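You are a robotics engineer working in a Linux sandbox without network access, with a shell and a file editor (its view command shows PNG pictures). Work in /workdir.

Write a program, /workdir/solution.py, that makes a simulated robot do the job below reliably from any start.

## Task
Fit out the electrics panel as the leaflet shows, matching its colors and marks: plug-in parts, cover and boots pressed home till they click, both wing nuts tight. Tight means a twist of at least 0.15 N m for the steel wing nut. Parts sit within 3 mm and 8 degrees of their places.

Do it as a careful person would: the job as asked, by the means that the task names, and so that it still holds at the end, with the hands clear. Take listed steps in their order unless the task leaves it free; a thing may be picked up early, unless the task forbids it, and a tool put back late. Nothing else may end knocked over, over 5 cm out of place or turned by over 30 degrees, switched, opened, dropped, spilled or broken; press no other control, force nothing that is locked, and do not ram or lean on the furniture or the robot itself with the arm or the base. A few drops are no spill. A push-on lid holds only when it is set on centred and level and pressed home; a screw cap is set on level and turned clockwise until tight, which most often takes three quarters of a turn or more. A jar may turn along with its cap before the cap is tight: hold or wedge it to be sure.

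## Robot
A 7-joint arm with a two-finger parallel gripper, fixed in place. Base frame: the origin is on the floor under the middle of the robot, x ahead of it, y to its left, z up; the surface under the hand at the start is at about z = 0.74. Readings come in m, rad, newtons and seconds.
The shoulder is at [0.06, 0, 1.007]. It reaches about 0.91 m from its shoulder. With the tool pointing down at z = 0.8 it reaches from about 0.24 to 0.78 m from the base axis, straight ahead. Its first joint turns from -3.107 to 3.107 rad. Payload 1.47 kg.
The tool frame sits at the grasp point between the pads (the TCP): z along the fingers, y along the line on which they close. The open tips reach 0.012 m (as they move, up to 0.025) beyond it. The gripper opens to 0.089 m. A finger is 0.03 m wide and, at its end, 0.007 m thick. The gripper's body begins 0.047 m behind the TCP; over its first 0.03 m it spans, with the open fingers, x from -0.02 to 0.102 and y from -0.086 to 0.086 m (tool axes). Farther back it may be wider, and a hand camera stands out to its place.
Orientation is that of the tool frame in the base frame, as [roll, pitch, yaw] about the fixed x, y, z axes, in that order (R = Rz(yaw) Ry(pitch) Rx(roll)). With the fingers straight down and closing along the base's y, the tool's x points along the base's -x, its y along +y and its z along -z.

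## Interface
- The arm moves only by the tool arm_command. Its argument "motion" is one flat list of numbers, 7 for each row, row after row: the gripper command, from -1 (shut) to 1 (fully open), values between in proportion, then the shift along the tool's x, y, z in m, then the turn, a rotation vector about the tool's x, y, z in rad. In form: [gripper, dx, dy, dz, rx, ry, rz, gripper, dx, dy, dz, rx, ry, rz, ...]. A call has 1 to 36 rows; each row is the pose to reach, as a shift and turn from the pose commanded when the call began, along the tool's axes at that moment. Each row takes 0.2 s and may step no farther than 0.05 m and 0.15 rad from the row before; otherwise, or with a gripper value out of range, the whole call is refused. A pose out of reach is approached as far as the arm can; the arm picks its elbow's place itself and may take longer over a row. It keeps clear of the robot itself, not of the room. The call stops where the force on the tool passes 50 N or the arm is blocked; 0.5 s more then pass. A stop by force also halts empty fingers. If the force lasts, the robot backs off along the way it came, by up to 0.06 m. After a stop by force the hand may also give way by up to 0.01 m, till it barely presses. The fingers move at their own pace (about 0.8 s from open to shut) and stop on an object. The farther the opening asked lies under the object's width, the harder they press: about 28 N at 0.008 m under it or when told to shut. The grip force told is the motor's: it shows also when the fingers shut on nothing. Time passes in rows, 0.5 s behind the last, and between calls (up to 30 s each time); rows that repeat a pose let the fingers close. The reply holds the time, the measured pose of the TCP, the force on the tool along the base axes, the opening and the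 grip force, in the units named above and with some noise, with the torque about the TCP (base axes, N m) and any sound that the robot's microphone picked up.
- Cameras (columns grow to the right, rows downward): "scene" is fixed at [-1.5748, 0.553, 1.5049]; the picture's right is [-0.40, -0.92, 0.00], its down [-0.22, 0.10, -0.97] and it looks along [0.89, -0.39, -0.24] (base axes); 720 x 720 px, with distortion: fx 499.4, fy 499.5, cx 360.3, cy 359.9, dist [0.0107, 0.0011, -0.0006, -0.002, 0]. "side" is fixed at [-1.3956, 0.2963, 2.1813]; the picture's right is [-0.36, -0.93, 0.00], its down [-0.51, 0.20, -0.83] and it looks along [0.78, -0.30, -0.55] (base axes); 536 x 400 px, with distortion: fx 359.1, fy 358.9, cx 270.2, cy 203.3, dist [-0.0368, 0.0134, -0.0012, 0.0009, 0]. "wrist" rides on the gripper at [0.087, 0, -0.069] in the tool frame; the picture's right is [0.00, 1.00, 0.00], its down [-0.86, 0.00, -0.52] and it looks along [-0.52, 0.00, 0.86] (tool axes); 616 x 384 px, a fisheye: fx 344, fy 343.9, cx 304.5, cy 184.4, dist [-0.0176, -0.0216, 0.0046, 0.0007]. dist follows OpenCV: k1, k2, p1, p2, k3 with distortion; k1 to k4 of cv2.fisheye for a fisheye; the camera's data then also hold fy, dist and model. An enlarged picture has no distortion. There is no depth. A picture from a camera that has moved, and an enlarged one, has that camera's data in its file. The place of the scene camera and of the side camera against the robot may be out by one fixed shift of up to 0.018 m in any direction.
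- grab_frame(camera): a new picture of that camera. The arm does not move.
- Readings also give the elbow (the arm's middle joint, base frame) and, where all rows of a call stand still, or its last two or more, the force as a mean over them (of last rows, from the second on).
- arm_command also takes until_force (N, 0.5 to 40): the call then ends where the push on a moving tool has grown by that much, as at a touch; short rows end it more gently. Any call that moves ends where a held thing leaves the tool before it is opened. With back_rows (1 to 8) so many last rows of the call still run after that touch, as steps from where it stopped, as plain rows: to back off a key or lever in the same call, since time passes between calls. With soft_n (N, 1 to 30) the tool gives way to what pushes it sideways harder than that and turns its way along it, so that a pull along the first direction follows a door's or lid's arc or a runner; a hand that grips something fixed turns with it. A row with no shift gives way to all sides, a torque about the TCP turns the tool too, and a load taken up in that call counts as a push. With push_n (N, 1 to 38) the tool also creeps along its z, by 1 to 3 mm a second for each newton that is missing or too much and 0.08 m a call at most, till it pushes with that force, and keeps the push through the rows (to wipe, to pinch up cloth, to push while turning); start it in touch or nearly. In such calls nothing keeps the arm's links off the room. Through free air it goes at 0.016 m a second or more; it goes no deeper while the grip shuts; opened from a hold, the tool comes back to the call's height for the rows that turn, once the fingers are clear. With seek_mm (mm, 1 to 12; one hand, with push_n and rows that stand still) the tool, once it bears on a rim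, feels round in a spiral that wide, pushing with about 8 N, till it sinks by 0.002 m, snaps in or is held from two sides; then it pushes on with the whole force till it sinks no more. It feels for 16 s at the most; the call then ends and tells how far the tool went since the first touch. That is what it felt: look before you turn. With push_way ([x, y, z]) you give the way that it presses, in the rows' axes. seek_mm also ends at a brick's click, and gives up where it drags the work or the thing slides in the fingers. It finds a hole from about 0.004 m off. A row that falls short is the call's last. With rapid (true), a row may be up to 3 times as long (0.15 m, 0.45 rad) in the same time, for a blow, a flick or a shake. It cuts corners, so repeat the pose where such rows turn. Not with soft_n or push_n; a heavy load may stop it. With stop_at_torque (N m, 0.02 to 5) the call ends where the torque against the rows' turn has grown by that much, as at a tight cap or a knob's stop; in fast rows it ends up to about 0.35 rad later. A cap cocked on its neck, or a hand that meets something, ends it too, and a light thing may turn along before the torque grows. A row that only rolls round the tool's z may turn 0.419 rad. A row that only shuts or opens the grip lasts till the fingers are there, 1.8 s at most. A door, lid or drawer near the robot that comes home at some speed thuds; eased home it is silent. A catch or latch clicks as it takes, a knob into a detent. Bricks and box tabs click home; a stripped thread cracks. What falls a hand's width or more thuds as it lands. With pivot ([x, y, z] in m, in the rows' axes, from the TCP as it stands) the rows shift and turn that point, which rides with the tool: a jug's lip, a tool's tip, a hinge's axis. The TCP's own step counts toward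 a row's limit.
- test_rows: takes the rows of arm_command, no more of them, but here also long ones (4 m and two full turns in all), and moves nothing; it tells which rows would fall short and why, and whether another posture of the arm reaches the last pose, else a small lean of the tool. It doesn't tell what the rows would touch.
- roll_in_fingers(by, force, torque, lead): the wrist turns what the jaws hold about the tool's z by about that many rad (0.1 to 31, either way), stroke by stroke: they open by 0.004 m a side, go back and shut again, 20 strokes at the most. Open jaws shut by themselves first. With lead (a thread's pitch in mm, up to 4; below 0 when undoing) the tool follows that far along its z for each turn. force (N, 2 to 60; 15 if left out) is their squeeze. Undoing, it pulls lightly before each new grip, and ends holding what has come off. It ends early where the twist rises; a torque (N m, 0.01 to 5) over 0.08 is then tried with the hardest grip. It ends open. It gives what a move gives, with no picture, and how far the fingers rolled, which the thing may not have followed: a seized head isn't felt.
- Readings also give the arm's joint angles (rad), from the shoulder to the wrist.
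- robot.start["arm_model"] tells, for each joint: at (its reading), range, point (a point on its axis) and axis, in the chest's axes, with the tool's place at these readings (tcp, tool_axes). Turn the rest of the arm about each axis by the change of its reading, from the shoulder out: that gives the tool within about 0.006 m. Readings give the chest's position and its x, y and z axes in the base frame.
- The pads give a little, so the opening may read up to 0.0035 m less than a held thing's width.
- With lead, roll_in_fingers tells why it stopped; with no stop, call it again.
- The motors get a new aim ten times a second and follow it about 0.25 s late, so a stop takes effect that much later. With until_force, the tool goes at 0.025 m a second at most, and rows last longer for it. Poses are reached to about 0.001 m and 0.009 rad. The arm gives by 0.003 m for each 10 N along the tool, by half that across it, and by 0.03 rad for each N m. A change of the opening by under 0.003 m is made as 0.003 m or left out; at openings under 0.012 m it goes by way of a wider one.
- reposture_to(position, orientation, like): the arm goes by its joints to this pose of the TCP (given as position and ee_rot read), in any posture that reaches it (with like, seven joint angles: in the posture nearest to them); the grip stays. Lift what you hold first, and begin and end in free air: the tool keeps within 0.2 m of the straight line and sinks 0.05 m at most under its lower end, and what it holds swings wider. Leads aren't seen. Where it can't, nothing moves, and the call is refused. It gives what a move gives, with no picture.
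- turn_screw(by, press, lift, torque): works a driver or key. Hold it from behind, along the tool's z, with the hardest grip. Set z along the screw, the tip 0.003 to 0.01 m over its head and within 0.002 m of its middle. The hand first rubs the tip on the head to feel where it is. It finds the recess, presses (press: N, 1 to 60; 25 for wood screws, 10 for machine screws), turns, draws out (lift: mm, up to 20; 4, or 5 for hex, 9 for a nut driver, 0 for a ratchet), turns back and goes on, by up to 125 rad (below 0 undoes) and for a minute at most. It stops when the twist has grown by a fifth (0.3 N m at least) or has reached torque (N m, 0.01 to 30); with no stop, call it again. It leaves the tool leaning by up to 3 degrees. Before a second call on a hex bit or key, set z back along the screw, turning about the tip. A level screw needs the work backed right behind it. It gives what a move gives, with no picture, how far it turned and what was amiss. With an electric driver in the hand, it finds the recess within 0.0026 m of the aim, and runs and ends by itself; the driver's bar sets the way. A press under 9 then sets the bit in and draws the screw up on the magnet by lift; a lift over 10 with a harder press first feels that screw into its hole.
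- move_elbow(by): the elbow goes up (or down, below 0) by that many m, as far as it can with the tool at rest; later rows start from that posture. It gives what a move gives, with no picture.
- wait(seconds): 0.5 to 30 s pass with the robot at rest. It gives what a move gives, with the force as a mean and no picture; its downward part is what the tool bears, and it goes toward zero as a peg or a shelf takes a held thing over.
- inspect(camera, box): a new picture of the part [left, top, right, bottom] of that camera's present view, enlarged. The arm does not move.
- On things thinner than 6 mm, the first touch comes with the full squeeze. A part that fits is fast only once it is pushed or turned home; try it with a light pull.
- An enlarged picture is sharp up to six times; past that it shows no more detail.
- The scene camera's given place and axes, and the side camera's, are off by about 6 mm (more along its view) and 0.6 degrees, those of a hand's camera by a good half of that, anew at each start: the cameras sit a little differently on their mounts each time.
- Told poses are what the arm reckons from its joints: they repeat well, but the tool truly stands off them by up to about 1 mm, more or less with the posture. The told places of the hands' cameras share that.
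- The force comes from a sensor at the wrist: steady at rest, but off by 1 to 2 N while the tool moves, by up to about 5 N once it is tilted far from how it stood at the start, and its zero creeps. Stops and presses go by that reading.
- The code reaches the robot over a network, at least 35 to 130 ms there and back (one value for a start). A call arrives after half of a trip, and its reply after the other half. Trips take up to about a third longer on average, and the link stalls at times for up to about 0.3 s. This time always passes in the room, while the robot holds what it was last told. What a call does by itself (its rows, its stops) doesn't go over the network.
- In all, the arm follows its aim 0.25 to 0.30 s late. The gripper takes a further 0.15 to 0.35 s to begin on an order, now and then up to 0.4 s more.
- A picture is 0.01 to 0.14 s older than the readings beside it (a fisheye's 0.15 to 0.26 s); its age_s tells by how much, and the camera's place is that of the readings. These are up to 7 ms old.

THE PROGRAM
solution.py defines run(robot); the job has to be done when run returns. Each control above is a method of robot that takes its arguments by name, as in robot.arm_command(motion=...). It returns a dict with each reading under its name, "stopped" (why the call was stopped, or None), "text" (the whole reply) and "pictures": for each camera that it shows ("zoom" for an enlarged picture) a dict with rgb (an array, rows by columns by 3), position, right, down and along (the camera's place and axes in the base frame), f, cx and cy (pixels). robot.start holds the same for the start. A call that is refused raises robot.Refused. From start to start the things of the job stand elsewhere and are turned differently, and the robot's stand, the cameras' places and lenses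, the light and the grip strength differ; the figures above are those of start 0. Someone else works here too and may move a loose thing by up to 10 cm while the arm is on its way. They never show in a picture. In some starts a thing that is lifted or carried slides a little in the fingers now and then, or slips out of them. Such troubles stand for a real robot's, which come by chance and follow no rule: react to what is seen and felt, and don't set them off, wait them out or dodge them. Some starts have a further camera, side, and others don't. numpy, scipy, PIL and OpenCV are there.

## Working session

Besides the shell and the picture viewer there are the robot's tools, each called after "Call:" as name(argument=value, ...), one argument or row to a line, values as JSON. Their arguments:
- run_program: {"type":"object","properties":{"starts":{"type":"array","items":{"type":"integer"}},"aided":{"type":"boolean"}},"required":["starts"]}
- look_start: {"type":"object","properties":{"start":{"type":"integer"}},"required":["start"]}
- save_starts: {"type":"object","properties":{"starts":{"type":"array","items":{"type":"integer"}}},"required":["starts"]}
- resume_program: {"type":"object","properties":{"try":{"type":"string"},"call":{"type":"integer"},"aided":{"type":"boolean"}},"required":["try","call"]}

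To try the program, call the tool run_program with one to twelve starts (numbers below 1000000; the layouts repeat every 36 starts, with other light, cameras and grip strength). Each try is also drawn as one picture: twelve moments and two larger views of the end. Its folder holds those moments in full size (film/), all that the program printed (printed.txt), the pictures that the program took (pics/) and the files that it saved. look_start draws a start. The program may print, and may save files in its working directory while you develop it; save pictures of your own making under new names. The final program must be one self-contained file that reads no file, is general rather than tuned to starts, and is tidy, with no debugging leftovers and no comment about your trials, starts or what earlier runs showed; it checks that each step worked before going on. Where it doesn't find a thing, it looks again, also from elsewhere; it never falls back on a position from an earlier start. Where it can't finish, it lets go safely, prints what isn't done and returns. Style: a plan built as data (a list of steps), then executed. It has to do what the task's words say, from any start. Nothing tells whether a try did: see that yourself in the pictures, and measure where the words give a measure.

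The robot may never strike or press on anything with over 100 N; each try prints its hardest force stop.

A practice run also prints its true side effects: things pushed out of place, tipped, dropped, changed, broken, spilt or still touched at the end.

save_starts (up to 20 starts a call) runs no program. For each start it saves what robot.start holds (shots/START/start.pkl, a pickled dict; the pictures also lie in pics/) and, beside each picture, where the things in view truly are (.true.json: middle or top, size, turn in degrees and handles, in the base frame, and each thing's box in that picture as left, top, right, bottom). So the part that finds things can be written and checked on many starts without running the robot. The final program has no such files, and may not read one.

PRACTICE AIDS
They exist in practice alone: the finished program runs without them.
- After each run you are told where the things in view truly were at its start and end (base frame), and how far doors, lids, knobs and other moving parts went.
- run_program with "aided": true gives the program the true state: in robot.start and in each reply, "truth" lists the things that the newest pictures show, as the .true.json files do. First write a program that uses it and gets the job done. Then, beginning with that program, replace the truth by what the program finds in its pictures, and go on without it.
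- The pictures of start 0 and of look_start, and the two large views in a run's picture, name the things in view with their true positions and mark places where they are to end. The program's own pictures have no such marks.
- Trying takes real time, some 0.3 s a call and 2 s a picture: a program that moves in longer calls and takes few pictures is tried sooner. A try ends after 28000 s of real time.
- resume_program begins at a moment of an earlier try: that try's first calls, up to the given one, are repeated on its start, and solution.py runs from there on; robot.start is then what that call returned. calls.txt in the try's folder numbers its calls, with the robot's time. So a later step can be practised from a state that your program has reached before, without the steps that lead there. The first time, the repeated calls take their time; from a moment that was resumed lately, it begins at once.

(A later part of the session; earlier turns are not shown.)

```bash
cd /workdir; cat src/40_arm.py
```

```text
# ---------------------------------------------------------------- the arm

LENS = shift(87, 0, -69) @ spin(-0.5428 * Y) @ spin(90 * DEG * Z)
TABLE, MAST = 740.0, np.array([-95.0, 160.0])


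def hand_pose(point, face, lean=0.0):
    """The tool at a point with its camera on the side `face` and its fingers pointing that way by `lean`."""
    return frame(level(face), -Z, point) @ spin(lean * Y)


class Chain:
    """The arm's kinematics."""

    def __init__(self, start):
        model = start['arm_model']
        axes, origin = np.array(start['chest axes']).T, np.array(start['chest position']) * 1000
        self.zero, self.limits = np.array(model['at']), np.array(model['range'])
        self.points = np.array(model['point']) * 1000 @ axes.T + origin
        self.axes = unit(model['axis']) @ axes.T
        self.tool = shift(axes @ np.array(model['tcp']) * 1000 + origin)
        self.tool[:3, :3] = Rotation.from_matrix(axes @ np.array(model['tool_axes']).T).as_matrix()

    def forward(self, q):
        T, points, axes = np.eye(4), [], []
        for point, axis, angle in zip(self.points, self.axes, q - self.zero):
            points.append(carry(T, point))
            axes.append(T[:3, :3] @ axis)
            joint = spin(axis * angle)
            joint[:3, 3] = point - joint[:3, :3] @ point
            T = T @ joint
        return T @ self.tool, np.array(points), np.array(axes)

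    def solve(self, goal, near=None):
        """Joint angles with the elbow up (or near given ones) and every joint well inside its range, or None."""
        wrist = carry(goal, (0, 0, -250)) - self.points[0]
        if np.linalg.norm(wrist) > 790:
            return None
        q = np.array([heading(wrist), 0.2, 0, 1.4, 0, 1.2, 0]) if near is None else near
        low, high = self.limits[:, 0] + 0.12, self.limits[:, 1] - 0.12
        low[6], high[6] = -np.inf, np.inf
        pull = np.diag([0, 0, 2e-4, 0, 1e-5, 0, 0]) * (near is None)
        for _ in range(40):
            T, points, axes = self.forward(q)
            error = np.r_[(goal[:3, 3] - T[:3, 3]) / 300, cv2.Rodrigues(goal[:3, :3] @ T[:3, :3].T)[0].ravel()]
            J = np.hstack([cross(axes, T[:3, 3] - points) / 300, axes]).T
            step = np.linalg.solve(J.T @ J + pull + 1e-3 * np.eye(7), J.T @ error - pull @ q)
            before, q = q, np.clip(q + step / max(1.0, np.abs(step).max() / 0.5), low, high)
            if np.abs(q - before).max() < 0.01:
                break
        q[6] = (q[6] + np.pi) % (2 * np.pi) - np.pi
        return q if np.linalg.norm(error) < 0.012 and abs(q[6]) < self.limits[6, 1] - 0.2 and self.free(points) else None

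    @staticmethod
    def free(points):
        """Whether the elbow keeps clear of the camera mast on the robot's stand."""
        return np.linalg.norm(points[3, :2] - MAST) > 85

    def above(self, T, height, near=None):
        """A pose at a height over another, drawn toward the middle of the arm's reach if need be, and its posture."""
        outward = (T[:3, 3] - self.points[0]) * (1, 1, 0)
        inward = unit(outward) * np.sign(450 - np.linalg.norm(outward))
        rise = max(height - T[2, 3], 0)
        for share in (0, 0.3, 0.6, 1) if rise else (0,):
            pose = shift(rise * Z + share * min(rise, 150) * inward) @ T
            posture = self.solve(pose, near)
            if posture is not None:
                return pose, posture
        return T, near

    def swing(self, first, last, depth=2):
        """Postures that lead from one to another without the tool sagging or swinging wide."""
        A, B, M = (self.forward(q)[0] for q in (first, last, (first + last) / 2))
        off = M[:3, 3] - (A[:3, 3] + B[:3, 3]) / 2
        if depth and (not -25 < off[2] < 50 or np.linalg.norm(off) > 120):
            middle = self.solve(shift(-off[2] * Z) @ M, (first + last) / 2)
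            if middle is not None:
                return self.swing(first, middle, depth - 1) + self.swing(middle, last, depth - 1)
        return [last]


class Trouble(Exception):
    """A step didn't go as planned."""


class Arm:
    """Moves the tool to poses and takes pictures."""

    def __init__(self, robot):
        self.robot, self.chain = robot, Chain(robot.start)
        self.mount, self.sounds = np.eye(4), []
        self.lens = robot.start['pictures']['wrist']
        self.read(robot.start)
        self.aim, self.opening, self.seat = self.pose, self.gap, inverse(self.pose) @ camera_pose(self.lens)

    def read(self, reply):
        self.reply, self.still = reply, False
        self.pose = shift(np.array(reply['position']) * 1000)
        self.pose[:3, :3] = Rotation.from_euler('xyz', reply['ee_rot']).as_matrix()
        self.gap, self.force = reply['finger_gap'] * 1000, np.array(reply['ft_force'])
        self.torque, self.joints = np.array(reply['torque']), np.array(reply['joint angles'])
        self.sounds += [line for line in reply['text'].splitlines() if line.startswith('heard')]

    def clicked(self):
        return any(word in sound for sound in self.sounds for word in ('snap', 'click'))

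    def send(self, poses, **options):
        """Goes through poses; tells whether it came to the end of them."""
        grip = float(np.clip(self.opening / 44.4 - 1, -1, 1))
        for chunk in (poses[first:first + 36] for first in range(0, len(poses), 36)):
            rows = [inverse(self.aim) @ T for T in chunk]
            motion = [float(value) for T in rows for value in (grip, *T[:3, 3] / 1000, *rotvec(T))]
            self.read(self.robot.arm_command(motion=motion, **options))
            self.aim = self.pose if self.reply['stopped'] else chunk[-1]
            if self.reply['stopped']:
                return False
        return True

    def line(self, goal, step=20.0, turn=0.1, rest=0, **options):
        return self.send(between(self.aim, goal, step, turn) + [goal] * rest, **options)

    def touch(self, goal, force, step=2.5):
        """Goes straight toward a pose until something resists; tells how far short of it the tool is."""
        way, lag = unit(goal[:3, 3] - self.aim[:3, 3]), self.aim[:3, 3] - self.pose[:3, 3]
        start, goal = (shift(lag - (lag @ way) * way) @ T for T in (self.aim, goal))
        arrived = self.send(between(start, goal, step, 0.1), until_force=force)
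        short = (goal[:3, 3] - self.pose[:3, 3]) @ way
        self.aim = goal if arrived else shift(-short * way) @ goal
        return short

    def push(self, floor, limit):
        """Bears straight down till there is a click, the force is at its limit or the tool is at the floor."""
        self.rest()
        start, zero = self.aim, self.force
        while not self.clicked() and self.pose[2, 3] > floor and (self.force - zero)[2] < limit - 2:
            force = self.force - zero
            ease = np.clip(force[:2] / 7, -1, 1) * (force[2] > 4)
            if not self.line(shift(*ease, -np.clip((limit - force[2]) / 3.5, 1.2, 2.4)) @ self.aim, rest=1):
                break
        self.rest()
        self.line(shift((self.pose[2, 3] - start[2, 3]) * Z) @ start)
        return self.clicked()

    def seek(self, force):
        """Feels round on a rim for the hole below."""
        self.send([self.aim] * 2, push_n=force, seek_mm=4, push_way=(-self.aim[2, :3]).tolist())
        self.aim = self.pose

    def twist(self, angle, descent, step, torque):
        """Rolls the tool along a thread; tells whether it came to the end before the torque grew too much."""
        start, shares = self.aim, np.linspace(0, 1, 2 + int(abs(angle) / step))[1:]
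        return self.send([start @ shift(k * descent * Z) @ spin(k * angle * Z) for k in shares], stop_at_torque=torque)

    def grip(self, opening):
        if opening != self.opening:
            self.opening = opening
            self.send([self.aim] * 2)

    def gripping(self):
        return self.gap > max(self.opening, 0) + 1.3

    def route(self, goal, obstacles, load):
        """The lowest free way to a pose: where to rise to, and the postures from there."""
        chain, hand = self.chain, joined([hand_boxes(round(self.gap)), *load])
        for height in TABLE + np.array([0, 60, 90, 130, 180, 240, 320, 400]):
            (start, first), (end, last) = chain.above(self.aim, height, self.joints), chain.above(goal, height)
            if last is None:
                continue
            stops = chain.swing(first, last)
            way = (chain.forward(q) for a, b in zip([first] + stops, stops)
                   for q in np.linspace(a, b, 2 + int(abs(b - a).max() / 0.07)))
            slants = [T for A, B in ((self.aim, start), (goal, end)) if np.linalg.norm((A - B)[:2, 3]) > 1
                      for T in between(A, B, 12, 1)]
            if all(chain.free(points) and clearance(moved(hand, T), obstacles, horizon=13)[0] > 12 for T, points, _ in way) \
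                    and all(clearance(moved(hand, T), obstacles)[0] > 2 for T in slants):
                return start, stops
        raise Trouble('there is no free way')

    def travel(self, goal, obstacles, load=()):
        distance, angle = apart(self.aim, goal)
        if distance > 8 or angle > 0.15:
            start, stops = self.route(goal, obstacles, load)
            if start[2, 3] > self.aim[2, 3] + 1:
                self.line(start, step=30)
                self.confirm(start)
            for posture in stops:
                self.reposture(posture, goal)
        if not np.allclose(self.aim, goal, atol=1e-3):
            self.line(goal, step=30)
            self.confirm(goal)

    def reposture(self, posture, goal, depth=2):
        """Goes to a posture by the joints, in two legs where the arm won't do it in one."""
        T = self.chain.forward(posture)[0]
        T = goal if apart(T, goal)[0] < 5 else T
        try:
            self.read(self.robot.reposture_to(position=(T[:3, 3] / 1000).tolist(), like=posture.tolist(),
                                              orientation=Rotation.from_matrix(T[:3, :3]).as_euler('xyz').tolist()))
        except self.robot.Refused as refusal:
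            if not depth:
                raise Trouble(f'the arm refused a move ({refusal})')
            for leg in ((self.joints + posture) / 2, posture):
                self.reposture(leg, goal, depth - 1)
        self.aim = T
        self.confirm(T)

    def confirm(self, goal):
        distance, angle = apart(self.pose, goal)
        if distance > 6 or angle > 0.06:
            self.aim = self.pose
            raise Trouble(f'the arm fell short ({self.reply["stopped"]})')

    def rest(self):
        if not self.still:
            self.read(self.robot.wait(seconds=0.5))
            self.still = True

    def camera(self):
        return self.pose @ self.seat @ self.mount

    def pixel(self, points):
        """Where points lie in the wrist camera's fisheye picture."""
        local = carry(inverse(self.camera()), points)
        angle = np.arctan2(np.linalg.norm(local[..., :2], axis=-1), local[..., 2])
        bent = angle * np.polyval([*self.lens['dist'][::-1], 1], angle ** 2)
        return unit(local[..., :2]) * bent[..., None] * self.lens['f'] + (self.lens['cx'], self.lens['cy'])

    def picture(self, points, margin=0.0):
        """An enlarged picture that holds these points."""
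        self.rest()
        points = np.atleast_2d(points)
        pixels = self.pixel(points)
        margin *= self.lens['f'] / np.linalg.norm(points.mean(0) - self.camera()[:3, 3])
        size = np.array(self.lens['rgb'].shape[1::-1])
        low = np.clip(pixels.min(0) - margin, 0, size - 20)
        high = np.clip(pixels.max(0) + margin, low + 20, size)
        return self.robot.inspect(camera='wrist', box=[float(v) for v in (*low, *high)])['pictures']['zoom']


def between(A, B, step, turn):
    """Poses from A to B, without A."""
    distance, angle = apart(A, B)
    count = max(1, int(np.ceil(max(distance / step, angle / turn))))
    way, twist = B[:3, 3] - A[:3, 3], rotvec(inverse(A) @ B)
    return [shift(way * k / count) @ A @ spin(twist * k / count) for k in range(1, count + 1)]
```

```bash
cd /workdir; cat src/50_bench.py
```

```text
# ---------------------------------------------------------------- what is where

SURE, LIKELY, FAINT = 0.4, 0.33, 0.26


class Thing:
    def __init__(self, name, pose=None):
        self.name, self.kind, self.pose = name, KINDS[name], pose
        self.shape, self.fixed, self.handled = self.kind.shape, False, False
        self.last, self.haunts, self.enough = None, [], SURE

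    def lose(self):
        if self.pose is not None:
            self.last, self.haunts, self.pose = self.pose, [self.middle()], None

    def middle(self):
        return carry(self.pose, self.shape.middle)


class Bench:
    """The things on the table, and the looking that keeps track of them."""

    def __init__(self, arm):
        self.arm, self.tint = arm, None
        self.panel = Thing('panel')
        self.panel.fixed = True
        self.things = [self.panel]

    def known(self, *without):
        return [thing for thing in self.things if thing.pose is not None and thing not in without]

    def named(self, name):
        return next(thing for thing in self.things if thing.name == name)

    def others(self, *without):
        return [(thing.shape, thing.pose) for thing in self.known(*without)]

    def table(self):
        return TABLE if self.panel.pose is None else self.panel.pose[2, 3]

    def obstacles(self, *without):
        top = (np.array([[0, 0, self.table() - 100]]), np.eye(3)[None], np.array([[2000, 2000, 100]]))
        return joined([top, self.clutter(*without)]) if self.known(*without) else top

    def clutter(self, *without):
        return joined([moved(thing.shape.cases, thing.pose, 0.0 if thing.fixed else 1.5) for thing in self.known(*without)])

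    def view(self, points, margin):
        arm = self.arm
        picture = arm.picture(points, margin)
        return View(picture, arm.mount, [(hand_shape(round(arm.gap)), arm.pose)], self.tint)

    def face(self, point, distance, side, tilt):
        """Brings the camera to look at a point from one side, or from as near to that as the arm can."""
        obstacles = self.obstacles()
        tries = [(turn, tip) for turn in (0, 25, -25, 50, -50, 90, -90, 150) for tip in (0, -15, 15, -30, 30, -45, -60, -80)]
        for turn, tip in sorted(tries, key=lambda t: abs(t[0]) * (0.3 + np.sin(tilt)) + abs(t[1]) * 1.5):
            towards, slant = side + turn * DEG, tilt + tip * DEG
            T = hand_pose((0, 0, 0), towards, 20 * DEG - slant)
            T[:3, 3] = point + distance * (level(towards) * np.sin(slant) + Z * np.cos(slant)) - carry(T, LENS[:3, 3])
            if abs(slant) > 56 * DEG or clearance(moved(hand_boxes(89), T), obstacles, horizon=16)[0] < 15:
                continue
            if self.arm.chain.solve(T) is not None:
                try:
                    return self.arm.travel(T, obstacles)
                except Trouble:
                    continue
        raise Trouble('the camera cannot get there')

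    def find_panel(self):
        kind = self.panel.kind
        for angle in (20, 60, -25, 105, -70):
            point = 520 * level(angle * DEG) + TABLE * Z
            self.face(point, 560, angle * DEG, 0)
            view = self.view(point, 300)
            rough = [T for _, spot, _ in blobs(KINDS['ignition unit'], view, TABLE + DECK, 3)
                     for _, T in sweep(kind, view, shift(spot - DECK * Z), 110)[:2]]
            rated = ranked((rating(kind, T, [view]), T) for T in (settle(kind, T, [view]) for T in rough))
            if rated and rated[0][0] > 0.45:
                T = rated[0][1]
                self.panel.pose = frame(level(heading(T[:3, 0])), Z, T[:3, 3])
                return
        raise Trouble('the panel is nowhere to be seen')

    def calibrate(self):
        """Measures the panel's place and the camera's seat from four sides."""
        arm, views, fingers = self.arm, [], []
        centre, ahead = carry(self.panel.pose, (0, 0, 15)), heading(self.panel.pose[:3, 0])
        for side, tilt in ((115, 38), (0, 0), (0, 35), (-115, 38)):
            self.face(centre, 380, ahead + side * DEG, tilt * DEG)
            views.append(self.view(centre, 140))
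        self.face(carry(self.panel.pose, (60, -330, 0)), 300, ahead, 0)
        for gap in (24, 70):
            arm.grip(gap)
            view = self.view(carry(arm.pose, (0, 0, 5)), gap / 2 + 18)
            view.cover = []
            fingers.append((view, hand_shape(round(arm.gap, 1)), arm.pose, None))
        self.measure(views, fingers)

    def measure(self, views, fingers):
        kind, mount, T = self.panel.kind, self.arm.mount, self.panel.pose
        for _ in range(2):
            shown = [fit(PANEL, align(kind, T, view, 28), [view], (8, 8, 8, 2, 2, 2), (5, 4, 3, 2, 1.5, 1)) for view in views]
            sightings = [(view, PANEL, None, inverse(view.pose) @ pose) for view, pose in zip(views, shown)]
            mount, T = fit_mount(sightings, mount, T, (40, 10, 3))
        mount, T = fit_mount([(view, PANEL, None, None) for view in views] + fingers, mount, T, (3, 2, 1.5, 1, 0.7, 0.5))
        if min(rating(kind, T, [view]) for view in views) < 0.55:
            raise Trouble('the panel could not be measured')
        self.arm.mount, self.panel.pose = mount, T

    def floor(self, thing, point):
        """The height of what a thing would lie on at a point."""
        if thing.shape.radius > 60 and not thing.handled:
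            rest = self.named('rest').pose
            on_rest = rest is None or np.linalg.norm(carry(rest, (-30, 0, 0))[:2] - point[:2]) < 50
            return self.table() + RIB * (on_rest and thing.name in ('pad', 'bar'))
        bearers = [other for other in self.known(thing) if other.fixed or other.name in ('rest', 'rack', 'cradle')]
        centres, axes, halves = joined([moved(other.shape.cases, other.pose) for other in bearers])
        local = np.einsum('kij,ki->kj', axes, np.c_[point[:2] - centres[:, :2], np.zeros(len(centres))])
        tops = centres[:, 2] + (np.abs(axes[:, 2]) * halves).sum(1)
        return tops[(np.abs(local) < halves).all(1)].max(initial=self.table())

    def landing(self, thing, eye, point):
        """Where the line of sight to a point first meets a thing lying on what is there."""
        rise = point[2] - self.floor(thing, np.zeros(3))
        for height in np.arange(105, 0, -3) if thing.handled else ():
            spot = point + (eye - point) * height / (eye - point)[2]
            if self.floor(thing, spot) + rise > spot[2]:
                return spot
        return point

    def grounded(self, thing):
        """A thing's pose, set level and exactly on what it lies on if its measured one is near to that."""
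        T, middle, up = thing.pose, thing.middle(), thing.pose[2, :3]
        flat = unit(up * (np.abs(up) == np.abs(up).max()))
        flat = unit(up * (1, 1, 0)) if thing.kind.rolls and not flat[2] else flat
        square = flat @ up > np.cos(9 * DEG)
        if square:
            T = shift(middle) @ spin(cross(T[:3, :3] @ flat, Z)) @ shift(-middle) @ T
        foot = T[:3, 3] if thing.kind.firm and T[2, 2] > 0.98 else min(carry(T, thing.shape.hull), key=lambda point: point[2])
        sunk = self.floor(thing, middle if square else foot) - foot[2]
        return shift(sunk * Z) @ T if -4 < sunk < (8 if thing.shape.radius > 60 and not thing.handled else 3) else T

    def grounds(self, thing, point):
        """What a thing near a point may lie on: each level that is there, and a ramp where it can lean on a low edge."""
        ways = np.array([X, Y, -X, -Y]) @ self.panel.pose[:3, :3].T
        floors = np.array([self.floor(thing, point + 8 * way) for way in ways]).round(1)
        grounds = [shift(*point[:2], floor) for floor in set(floors)]
        if 3 < np.ptp(floors) < 8:
            uphill = unit((floors - floors.min()) @ ways)
            grounds.append(shift(*point[:2], floors.max() - 2) @ spin(24 * DEG * cross(uphill, Z)))
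        return grounds

    def guess(self, thing, view, views, point, reach):
        """The likeliest pose in which a thing may lie near a point, with its rating."""
        kind, others = thing.kind, self.others(thing)
        views = [v for v in views if v is view or v.holds(v.project(point), -thing.shape.radius * v.scale(point) / 2)]
        poses = [(odds, settle(kind, T, views, others, 5.0 if len(views) > 1 else 0.5))
                 for ground in self.grounds(thing, point) for odds, T in sweep(kind, view, ground, reach, others)]
        return ranked((odds * self.credit(thing, T, views), T) for odds, T in poses)[0]

    def places(self, thing, views, count):
        """The places, so many on the panel and so many off it, where the views show most of a thing's paint."""
        kind, places = thing.kind, []
        top = self.floor(thing, np.zeros(3)) + carry(kind.rests[0], kind.shape.hull)[:, 2].max() * 0.8
        masks = [(other.shape, other.pose) for other in self.known(thing, self.panel)
                 if not thing.handled or other.kind.paint == kind.paint or other.shape.radius < 20]
        masks += [] if thing.handled else [(SOCKET_ROW, self.panel.pose)]
        spots = [(merit * (1 - np.abs(view.project(point) / view.rgb.shape[0] - 0.5).max() ** 4 * 8), point, bare, view)
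                 for view in views for merit, point, bare in blobs(kind, view, top, 20, masks)]
        for _, point, bare, view in ranked(spots):
            x, y, _ = carry(inverse(self.panel.pose), point)
            inside = abs(x) < 108 and abs(y - 3) < 162
            near = any(np.linalg.norm(point - other) < 0.8 * kind.shape.radius for other, _ in places)
            if (inside or bare > 0.2) and not near and sum(inside == where for _, where in places) < count:
                places.append((point, inside))
                yield self.landing(thing, view.eye, point), view

    def candidates(self, thing, views, count, wanted=1):
        """Rated poses of a thing at the likely places, till there are as many plain sightings as are wanted."""
        found, plain = [], []
        for point, view in self.places(thing, views, count):
            merit, T = self.guess(thing, view, views, point, 0.75 * thing.shape.radius)
            found.append((merit, T))
            if merit > 0.56 and not self.clashes(thing, T) and all(apart(T, other)[0] > 30 for other in plain):
                plain.append(T)
            if len(plain) == wanted:
                break
        return found

    def take_stock(self, things, views):
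        """Finds things in the views, giving each place to the sort that fits it best; tells which are in doubt."""
        sorts, sure = {thing.name: thing for thing in things}, []
        found = [(merit, T, name) for name, sort in sorts.items() for merit, T in
                 self.candidates(sort, views, 3 if sort.shape.radius > 30 else 8, sum(t.name == name for t in things))]
        for merit, T, name in ranked(found):
            thing = next((thing for thing in things if thing.name == name and thing.pose is None), None)
            if thing and merit > 0.18 and not self.clashes(thing, T):
                thing.pose = T
                sure += [thing] * int(merit > SURE)
        return [thing for thing in things if thing not in sure]

    def clashes(self, thing, T):
        """Whether a thing at this pose would lie deep inside another."""
        core, depth = moved(thing.shape.cases, T), max(4.5, thing.shape.radius / 4)
        return any(clearance(core, moved(other.shape.cases, other.pose))[0] < -depth for other in self.known(thing))

    def credit(self, thing, T, views):
        """A pose's rating, lowered where it is mostly hidden or may be just a printed mark of the thing's colour."""
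        kind, others = thing.kind, self.others(thing)
        marks = np.vstack([carry(other.pose, other.shape.spots[0][other.shape.spots[3] == kind.paint])
                           for other in self.known(thing) if other.fixed and other.kind.paint != kind.paint])
        printed = (np.linalg.norm((marks - carry(T, kind.shape.middle))[:, :2], axis=1) < 9).any()
        return rating(kind, T, views, others) * exposure(kind.shape, T, views, others) * (0.6 if printed else 1.0)

    def overlook(self):
        """Pictures of the whole table from above."""
        views = []
        for k, y in enumerate((-440, -220, 0, 220, 440)):
            for x in (-120, 130)[::1 if k % 2 else -1]:
                point = carry(self.panel.pose, (x, y, 0))
                self.face(point, 520, heading(point), 0)
                views.append(self.view(point, 165))
                views[-1].discount(PANEL, self.panel.pose)
        return views

    def survey(self, groups):
        """Finds all things, one group after the other, and looks closely at those in doubt."""
        views, doubtful = self.overlook(), []
        self.tint = np.median([view.tint for view in views], axis=0)
        for view in views:
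            view.tint = self.tint
        self.things = [self.panel, Thing('leaflet', find_leaflet(self.panel.pose, views)), Thing('rest')]
        for names in groups:
            self.things += [Thing(name) for name in names]
            doubtful += self.take_stock(self.things[-len(names):], views)
            if 'bar' in names:
                self.infer_rest()
        for thing in doubtful:
            with contextlib.suppress(Trouble):
                self.locate(thing)

    def infer_rest(self):
        """The wooden rest is mostly hidden, but the pad and the bar on it tell where it is."""
        pad, bar = self.named('pad').pose, self.named('bar').pose
        if pad is None or bar is None:
            raise Trouble('the pad and the bar are not to be seen')
        side = np.sign(pad[:3, 1] @ (pad - bar)[:3, 3])
        self.named('rest').pose = frame(level(heading(side * pad[:3, 1])), Z, np.r_[pad[:2, 3], self.table()])

    def refine(self, thing, T, views):
        """The rating and pose of the best fit near a pose, among those that look alike."""
        kind, others = thing.kind, self.others(thing)
        pose = fit(kind.shape, T, views, (6, 6, 6, 10, 10, 10), (6, 4, 3, 2, 1), others)
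        starts = [(T, (3, 3, 3, 8, 8, 8), 0.0) for T in kind.lookalikes(pose)]
        if len(kind.rests) == 1:
            flat = frame(level(heading(pose[:3, 0])), Z, pose[:3, 3])
            starts += [(T, (3, 3, 3, 0.1, 0.1, 8), 0.05) for T in kind.lookalikes(flat)]
        poses = [(fit(kind.shape, T, views, slack, (3, 2, 1.4, 1, 0.6, 0.4), others), bonus) for T, slack, bonus in starts]
        return ranked((self.credit(thing, T, views) + bonus, T) for T, bonus in poses)[0]

    def examine(self, thing):
        """Looks at a thing closely from two sides, measures its pose and rates it."""
        middle, radius = thing.middle(), thing.shape.radius
        lying = abs(thing.pose[2, 2]) < 0.7
        side, views = heading(thing.pose[:3, 2] if lying else middle), []
        turn = 100 * DEG * np.sign(np.sin(heading(middle) - side) + 1e-9)
        for towards in (side, side + turn):
            self.face(middle, 190 + 1.5 * radius, towards, 32 * DEG)
            views.append(self.view(middle, radius + 10))
            views[-1].discount(PANEL, self.panel.pose)
        merit, thing.pose = self.refine(thing, thing.pose, views)
        if merit < 0.6:
            other = self.refine(thing, self.guess(thing, views[0], views, middle, 0.7 * radius)[1], views)
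            merit, thing.pose = other if other[0] > merit + 0.06 else (merit, thing.pose)
        thing.pose = self.grounded(thing)
        return merit

    def search(self, thing, point):
        """Candidates for a thing round a point."""
        views = []
        for turn in (-70, 70):
            self.face(point, 450, heading(point) + turn * DEG, 14 * DEG)
            views.append(self.view(point, 135 + thing.shape.radius))
            views[-1].discount(PANEL, self.panel.pose)
        return [self.guess(thing, views[0], views, point, thing.shape.radius)] + self.candidates(thing, views, 6, 2)

    def leads(self, thing):
        """Poses worth a close look: where a thing was, near there, and then anywhere on the table."""
        if thing.last is not None:
            yield thing.last
        for point in thing.haunts + [None]:
            found = self.candidates(thing, self.overlook(), 10, 3) if point is None \
                else self.search(thing, np.r_[point[:2], self.floor(thing, point)])
            yield from [T for merit, T in ranked(found) if merit > 0.18 and not self.clashes(thing, T)][:3]

    def locate(self, thing):
        """Makes sure of where a thing lies, settling for a faint likeness only when there is no better one."""
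        thing.lose()
        seen = []
        for T in self.leads(thing):
            if any(apart(T, other)[0] < 3 and apart(T, other)[1] < 0.3 for _, other in seen):
                continue
            thing.pose = T
            merit = self.examine(thing)
            seen.append((merit, thing.pose))
            if merit > (thing.enough if T is thing.last else SURE):
                return
            thing.pose = None
        if not seen or ranked(seen)[0][0] < FAINT:
            raise Trouble(f'the {thing.name} is nowhere to be seen')
        merit, thing.pose = ranked(seen)[0]
        thing.enough = 0.85 * merit
```

```bash
cd /workdir; cat src/55_planner.py src/60_hands.py
```

```text
# ---------------------------------------------------------------- choosing grips

PLAY, RELEASE, HOVER = 4.5, 3.5, 35.0


@functools.lru_cache(maxsize=64)
def jaw_boxes(width, play):
    """The room that the hand takes while it shuts on a part or lets go of it."""
    return joined([hand_boxes(width), hand_boxes(width + 2 * play)])


def way_up(T):
    """The way up that keeps within the plane of the pads."""
    return unit(Z - T[2, 1] * T[:3, 1])


class Spot:
    """A pose of a part, and how well the hand gets at it there with each grip."""

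    def __init__(self, chain, kind, pose, obstacles, play, anchor):
        self.chain, self.pose, self.obstacles, self.play, self.anchor = chain, pose, obstacles, play, anchor
        self.grips, costs, axes = kind.grips
        upward = pose[2, :3] @ axes
        lean, roll = np.arccos(np.clip(-upward[:, 2], -1, 1)) / DEG, np.arcsin(np.clip(abs(upward[:, 1]), 0, 1)) / DEG
        sight = np.arcsin(upward @ unit((87, 0, -90))) / DEG
        self.effort = costs / 2 + (lean / 55) ** 2 + (roll / 18) ** 2 + (np.maximum(30 - sight, 0) / 22) ** 2
        self.effort[(lean > 76) | (roll > 28) | (sight < 8)] = np.inf
        self.tightness = functools.lru_cache(maxsize=None)(self._tightness)
        self.reaches = functools.lru_cache(maxsize=None)(self._reaches)

    def _tightness(self, index):
        grip = self.grips[index]
        T = self.pose @ grip.base
        room = clearance(moved(jaw_boxes(grip.width, self.play), T), self.obstacles, grip.shifts[0] @ T[:3, :3].T)
        return np.where(room > 0.4, 1 / (np.abs(room) + 0.5) - 0.22, np.inf)

    def _reaches(self, index, offset):
        T = self.pose @ self.grips[index].base @ shift(self.grips[index].shifts[0][offset])
        posture = self.chain.solve(T)
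        return posture is not None and self.chain.solve(shift(1.5 * HOVER * way_up(T)) @ T, posture) is not None


Move = collections.namedtuple('Move', 'cost hold width spot')
NO_MOVE = Move(np.inf, None, None, None)


def link(start, ends, bound=np.inf):
    """The best hold that serves both where a part lies and at one of the spots where it is wanted."""
    best = NO_MOVE._replace(cost=bound)
    efforts = np.array([start.effort + end.effort for end in ends])
    for which, index in zip(*np.unravel_index(np.argsort(efforts, axis=None), efforts.shape)):
        if efforts[which, index] >= best.cost:
            break
        grip, end = start.grips[index], ends[which]
        shifts, poorness = grip.shifts
        if not len(shifts) or np.isinf(end.tightness(index)).all():
            continue
        costs = efforts[which, index] + poorness + start.tightness(index) + end.tightness(index)
        offset = costs.argmin()
        if costs[offset] < best.cost and start.reaches(index, offset) and end.reaches(index, offset):
            best = Move(costs[offset], grip.base @ shift(shifts[offset]), grip.width, end)
    return best if best.spot else NO_MOVE


class Planner:
    """Finds the next move of a part toward its place, by way of halts where one grip won't do."""

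    def __init__(self, bench):
        self.bench = bench

    def spots(self, thing, poses, play=PLAY, anchor=None):
        obstacles = self.bench.obstacles(thing)
        return [Spot(self.bench.arm.chain, thing.kind, T, obstacles, play, anchor) for T in poses]

    def seats(self, thing, pose, anchor):
        """The spots at which a part is let go in its seat; some parts need their firm grip there."""
        kind = thing.kind
        spots = self.spots(thing, kind.twins(pose)[:8], RELEASE, anchor)
        for spot in spots if kind.firm else ():
            spot.effort[[grip.width != kind.firm or grip.turn != 0 for grip in spot.grips]] = np.inf
        return spots

    def vacant(self, thing, T, *without):
        """Whether nothing is in the way of a part at this pose."""
        boxes = moved(thing.shape.cases, T)
        return all(clearance(boxes, moved(other.shape.cases, other.pose), horizon=9)[0] > (-0.6 if other.fixed else 8)
                   for other in self.bench.known(thing, *without))

    def laid(self, thing, places, anchor=None, rests=None):
        """Spots at which a part lies steadily at these places."""
        kind = thing.kind
        poses = [place @ T for place in places for rest in rests or kind.rests[:kind.steady] for T in kind.twins(rest)[:2]]
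        return self.spots(thing, [T for T in poses if self.vacant(thing, T)], anchor=anchor)

    def tops(self, names, turns=12):
        """Places on top of fitted parts."""
        return [other.pose @ shift(other.shape.hull[:, 2].max() * Z) @ spin(2 * np.pi * k / turns * Z)
                for other in self.bench.known() if other.fixed and other.name in names for k in range(turns)]

    def corners(self):
        """Places where a fuse lies across a corner, so that the fingers can reach below it."""
        blocks = [(self.bench.panel.pose @ shift(-62, -59.5, DECK), 27.7, 117)]
        blocks += [(place, 49, 77) for place in self.tops(['ignition unit'], 1)]
        return [T @ shift(x, y, 0) @ spin(heading(np.sign([-y, x])) * Z) @ shift(0, 9.4, 0)
                for T, length, width in blocks for x, y in rectangle(0, 0, length, width)]

    def clearings(self, thing, count=3):
        """Places on the table with the most room round them."""
        bench = self.bench
        points = [carry(bench.panel.pose, (x, y, 0)) for x in range(-140, 141, 20) for y in range(-420, 421, 20)]
        points = np.array([(x, y, bench.table()) for x, y, _ in points if 350 < np.hypot(x, y) < 660])
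        probe = (np.array([[0, 0, 50.0]]), np.eye(3)[None], np.array([[1, 1, 48.0]]))
        room, places = clearance(probe, bench.clutter(thing), points, horizon=200.0), []
        for _ in range(count):
            point = points[room.argmax()]
            places += [shift(point) @ spin(k * 30 * DEG * Z) for k in range(12)]
            room[np.linalg.norm(points - point, axis=1) < 120] = 0
        return places

    def perches(self, thing):
        """Raised spots at which a small part can be taken with a leaning hand."""
        if thing.name.endswith('fuse'):
            places = self.corners()
        else:
            places = self.tops(['relay', 'ignition unit'] if thing.name == 'wing nut' else ['ignition unit'])
        return self.laid(thing, places if thing.shape.radius < 35 else [], self.bench.panel)

    def floors(self, thing):
        return self.laid(thing, self.clearings(thing))

    def stands(self, thing):
        """Spots at which a part stands upright, ready for its firm grip."""
        if thing.name == 'wing nut':
            return self.laid(thing, self.tops(['relay', 'ignition unit']), self.bench.panel, UPRIGHT)[::2]
        rack = self.bench.named('rack')
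        poses = [T for k in range(6) for T in thing.kind.twins(rack.pose @ shift(0, 30 * (k - 2.5), RACK_TOP))]
        return self.spots(thing, [T for T in poses if self.vacant(thing, T, rack)], anchor=rack)

    def toward(self, thing, start, goals):
        """The move to one of the goals, or to a halt from which the next move gets there."""
        best = link(start, goals)
        cost = best.cost
        for halts in (self.perches, self.floors) if cost > 4.5 else ():
            rough = [((start.effort + halt.effort).min() + min((halt.effort + goal.effort).min() for goal in goals), halt)
                     for halt in halts(thing)]
            for least, halt in sorted(rough, key=lambda item: item[0]):
                if least + 2 >= cost:
                    break
                first = link(start, [halt], cost - 2)
                total = 2 + first.cost + (link(halt, goals, cost - 2 - first.cost).cost if first.spot else 0)
                if total < cost:
                    best, cost = first, total
            if best.spot:
                break
        return best

    def next_move(self, thing, goals):
        start, = self.spots(thing, [thing.pose])
        move = link(start, goals) if thing.kind.firm else self.toward(thing, start, goals)
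        if thing.kind.firm and not move.spot:
            onward = [(link(stand, goals).cost, stand) for stand in self.stands(thing)]
            for cost, stand in onward:
                stand.effort += cost - min(cost for cost, _ in onward) if cost < np.inf else cost
            move = self.toward(thing, start, [stand for _, stand in onward]) if onward else move
        if not move.spot:
            move = link(start, self.floors(thing))
        if not move.spot:
            raise Trouble(f'there is no way to grip the {thing.name}')
        return move


# ---------------------------------------------------------------- handling

MOST_PUSH = 45.0
PROBES = [(0, 0), (1.3, 0), (-1.3, 0), (0, 1.3), (0, -1.3), (2.4, 0.8), (-2.4, -0.8), (2.4, -0.8), (-2.4, 0.8)]


def raised(T, height):
    return shift(height * Z) @ T


class Hands:
    """Takes parts, puts them down and presses them home."""

    def __init__(self, bench, planner):
        self.bench, self.planner, self.arm = bench, planner, bench.arm
        self.load = self.seating = self.width = self.posture = None

    def take(self, thing, move):
        """Grips a part and lifts it."""
        arm, bench = self.arm, self.bench
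        goal = thing.pose @ move.hold
        up = way_up(goal)
        arm.grip(move.width + 2 * PLAY)
        arm.travel(shift(HOVER * up) @ goal, bench.obstacles())
        view, others = bench.view(thing.middle(), thing.shape.radius + 6), bench.others(thing)
        poses = [fit(thing.shape, T, [view], (2, 2, 0.05, 0.2, 0.2, 3), (3, 2, 1, 0.6, 0.4), others)
                 for T in (thing.pose, align(thing.kind, thing.pose, view, 5, others))]
        merit, pose = ranked((rating(thing.kind, T, [view], others), T) for T in poses)[0]
        if merit < 0.7 * thing.enough:
            thing.lose()
            raise Trouble(f'the {thing.name} is not where it was')
        thing.pose, goal = pose, pose @ move.hold
        arm.line(shift((HOVER - 8) * up) @ goal)
        if arm.touch(goal, 6, step=5) > 2.5:
            raise Trouble(f'something is in the way of the fingers at the {thing.name}')
        arm.grip(move.width - 10)
        self.load, self.width, self.posture = thing, move.width, arm.aim
        self.seating = self.centred(inverse(arm.pose) @ pose, move.hold)
        thing.lose()
        thing.handled, thing.enough = True, LIKELY
        arm.line(shift(HOVER * up) @ arm.aim, step=12)
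        self.feel()

    @staticmethod
    def centred(seating, hold):
        """A part's pose in the hand once the jaws have squared it up."""
        off = seating @ hold
        return shift(off[:3, 3] * (1, 0, 1)) @ spin(rotvec(off)[1] * Y) @ inverse(hold)

    def holding(self):
        return max(self.width - 4, 1.2) < self.arm.gap < self.width + 2

    def feel(self):
        if not self.holding():
            raise Trouble(f'the {self.load.name} is not in the fingers')

    def sight(self, view, others):
        """Measures the held part anew: it sits as it was gripped, unless the view clearly shows that it has slid."""
        arm, kind = self.arm, KINDS.get(f'squeezed {self.load.name}', self.load.kind)
        pose, jaws = arm.pose @ self.seating, arm.pose[:3, 1]
        middle = carry(pose, kind.shape.middle)
        for shape, T in others:
            if np.linalg.norm(carry(T, shape.middle) - middle) < shape.radius + 120:
                view.discount(shape, T, [(kind.shape, pose), *[other for other in others if other[1] is not T]])
        across = unit(cross(jaws, middle - view.eye))
        axes = frame(across, cross(across, jaws))[:3, :3]
        poses = [fit(kind.shape, pose, [view], (0.5, 0.3, 0.03, 0.4, 0.15, 0.4), (1.5, 1, 0.6, 0.4, 0.3), others, axes)]
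        for slide, turn in itertools.product((-6, -3, 0, 3, 6), (-12, 0, 12)):
            start = shift(middle + slide * across) @ spin(turn * DEG * jaws) @ shift(-middle) @ pose
            poses.append(fit(kind.shape, start, [view], (3, 0.3, 2, 0.4, 8, 0.4), (2.5, 1.6, 1, 0.6, 0.4, 0.3), others, axes))
        merits = np.array([rating(kind, T, [view], others, 0.2) for T in poses])
        merits[0] *= 1.4
        if merits.max() < 0.15:
            raise Trouble(f'the {self.load.name} cannot be made out in the fingers')
        self.seating = inverse(arm.pose) @ poses[merits.argmax()]

    def carry_to(self, target):
        self.arm.travel(target @ inverse(self.seating), self.bench.obstacles(), [moved(self.load.shape.cases, self.seating)])
        self.feel()

    def bring(self, target, height, anchor):
        """Carries the part to above a pose, measures it and what it is to go on, and gives the pose as seen from there."""
        arm, bench, thing = self.arm, self.bench, self.load
        self.carry_to(raised(target, height))
        site = carry(target, thing.shape.middle)
        views = [bench.view([site + height * Z, site], thing.shape.radius + 4)]
        if self.width != thing.kind.firm:
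            self.sight(views[0], bench.others())
        if anchor is None:
            return target
        views.append(bench.view(site, 70))
        others = bench.others(anchor) + [(thing.shape, arm.pose @ self.seating)]
        seen = fit(anchor.shape, anchor.pose, views, (1, 1, 0.08, 0.05, 0.05, 0.15), (2, 1.4, 1, 0.6, 0.4, 0.3), others)
        if rating(anchor.kind, seen, views, others) < 0.25 and not anchor.fixed:
            anchor.lose()
            raise Trouble(f'the {anchor.name} is not where it was')
        return seen @ inverse(anchor.pose) @ target

    def lower(self, target, start, end, force):
        """Lowers the part from one height above a pose toward another; tells at which height it met resistance."""
        self.arm.line(raised(target, start) @ inverse(self.seating))
        height = end + self.arm.touch(raised(target, end) @ inverse(self.seating), force, 1.0 + force / 6)
        self.feel()
        return height

    def enter(self, seat, anchor, depth, inside, end, force):
        """Leads the part into a seat that begins `depth` above home, feeling round till it is below `inside`."""
        seen, self.arm.sounds = self.bring(seat, depth + 9, anchor), []
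        camera = spin(heading(self.arm.camera()[:3, 3] - seen[:3, 3]) * Z)
        for x, y in PROBES:
            height = self.lower(shift(carry(camera, (x, y, 0))) @ seen, depth + 3, end, force)
            if height < inside:
                return seen
            self.arm.line(raised(self.arm.aim, depth + 7 - height))
        raise Trouble(f'the {self.load.name} does not go in')

    def release(self, play):
        arm, thing = self.arm, self.load
        thing.pose, self.load = arm.pose @ self.seating, None
        arm.grip(self.width + 2 * play)
        arm.line(shift(HOVER * way_up(arm.aim)) @ arm.aim, step=12)

    def lay(self, spot):
        """Puts the part down at a halt."""
        thing = self.load
        if spot.anchor is not None and spot.anchor.name == 'rack':
            self.enter(spot.pose, spot.anchor, 6.6, 3.5, -1.5, 3)
        elif self.lower(self.bring(spot.pose, 14, spot.anchor), 4, -2, 3) > 3:
            raise Trouble(f'something is in the way of the {thing.name}')
        self.release(PLAY)
        thing.pose = spot.pose

    def press(self, thing, seat):
        """Presses on the top of a part with shut fingers; tells whether it clicked or lies at home."""
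        arm, bench = self.arm, self.bench
        top, obstacles = carry(seat, thing.shape.hull[:, 2].max() * Z), bench.obstacles(thing)
        goals = [hand_pose(top + fingertip(2) * Z, heading(seat[:3, 0]) + k * np.pi / 2, lean * DEG)
                 for lean in (0, 10, -10) for k in range(4)]
        goal = next((T for T in goals if clearance(moved(hand_boxes(2), T), obstacles)[0] > 2
                     and arm.chain.solve(raised(T, HOVER)) is not None), None)
        if goal is None:
            raise Trouble(f'there is no way to press the {thing.name}')
        arm.grip(0)
        arm.travel(raised(goal, 24), bench.obstacles())
        arm.line(raised(goal, 16))
        if not -2 < arm.touch(raised(goal, -3), 4) - 3 < 10:
            raise Trouble(f'the {thing.name} does not stand in its seat')
        clicked = arm.push(goal[2, 3] - 2.5, MOST_PUSH)
        arm.line(raised(goal, HOVER))
        return clicked

    def recover(self):
        """Gets the hand empty and clear of things."""
        arm, thing = self.arm, self.load
        arm.aim = arm.pose
        if thing is not None and thing.fixed:
            return self.release(RELEASE)
        if thing is not None:
            thing.haunts.insert(0, arm.pose[:3, 3])
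        if arm.pose[2, 3] < self.bench.table() + 170:
            arm.line(shift(HOVER * way_up(arm.aim)) @ arm.aim, step=12)
        if thing is not None and arm.gripping():
            self.set_aside()
        self.load = None

    def set_aside(self):
        """Puts down whatever is in the fingers, where there is room."""
        arm, thing = self.arm, self.load
        for place in self.planner.clearings(thing):
            pose = spin(heading(place[:3, 0]) * Z) @ self.posture @ self.seating
            hull = carry(pose, thing.shape.hull)
            target = shift(place[:3, 3] - np.r_[hull[:, :2].mean(0), hull[:, 2].min()]) @ pose
            hand = raised(target, 25) @ inverse(self.seating)
            if arm.chain.solve(hand) is not None and clearance(moved(hand_boxes(89), hand), self.bench.obstacles())[0] > 3:
                try:
                    arm.travel(hand, self.bench.obstacles(), [moved(thing.shape.cases, self.seating, 5.0)])
                except Trouble:
                    continue
                break
        if arm.gripping():
            arm.touch(raised(arm.aim, self.bench.table() - arm.aim[2, 3]), 4, step=3)
        self.width = arm.gap
        self.release(PLAY)
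        thing.lose()
```

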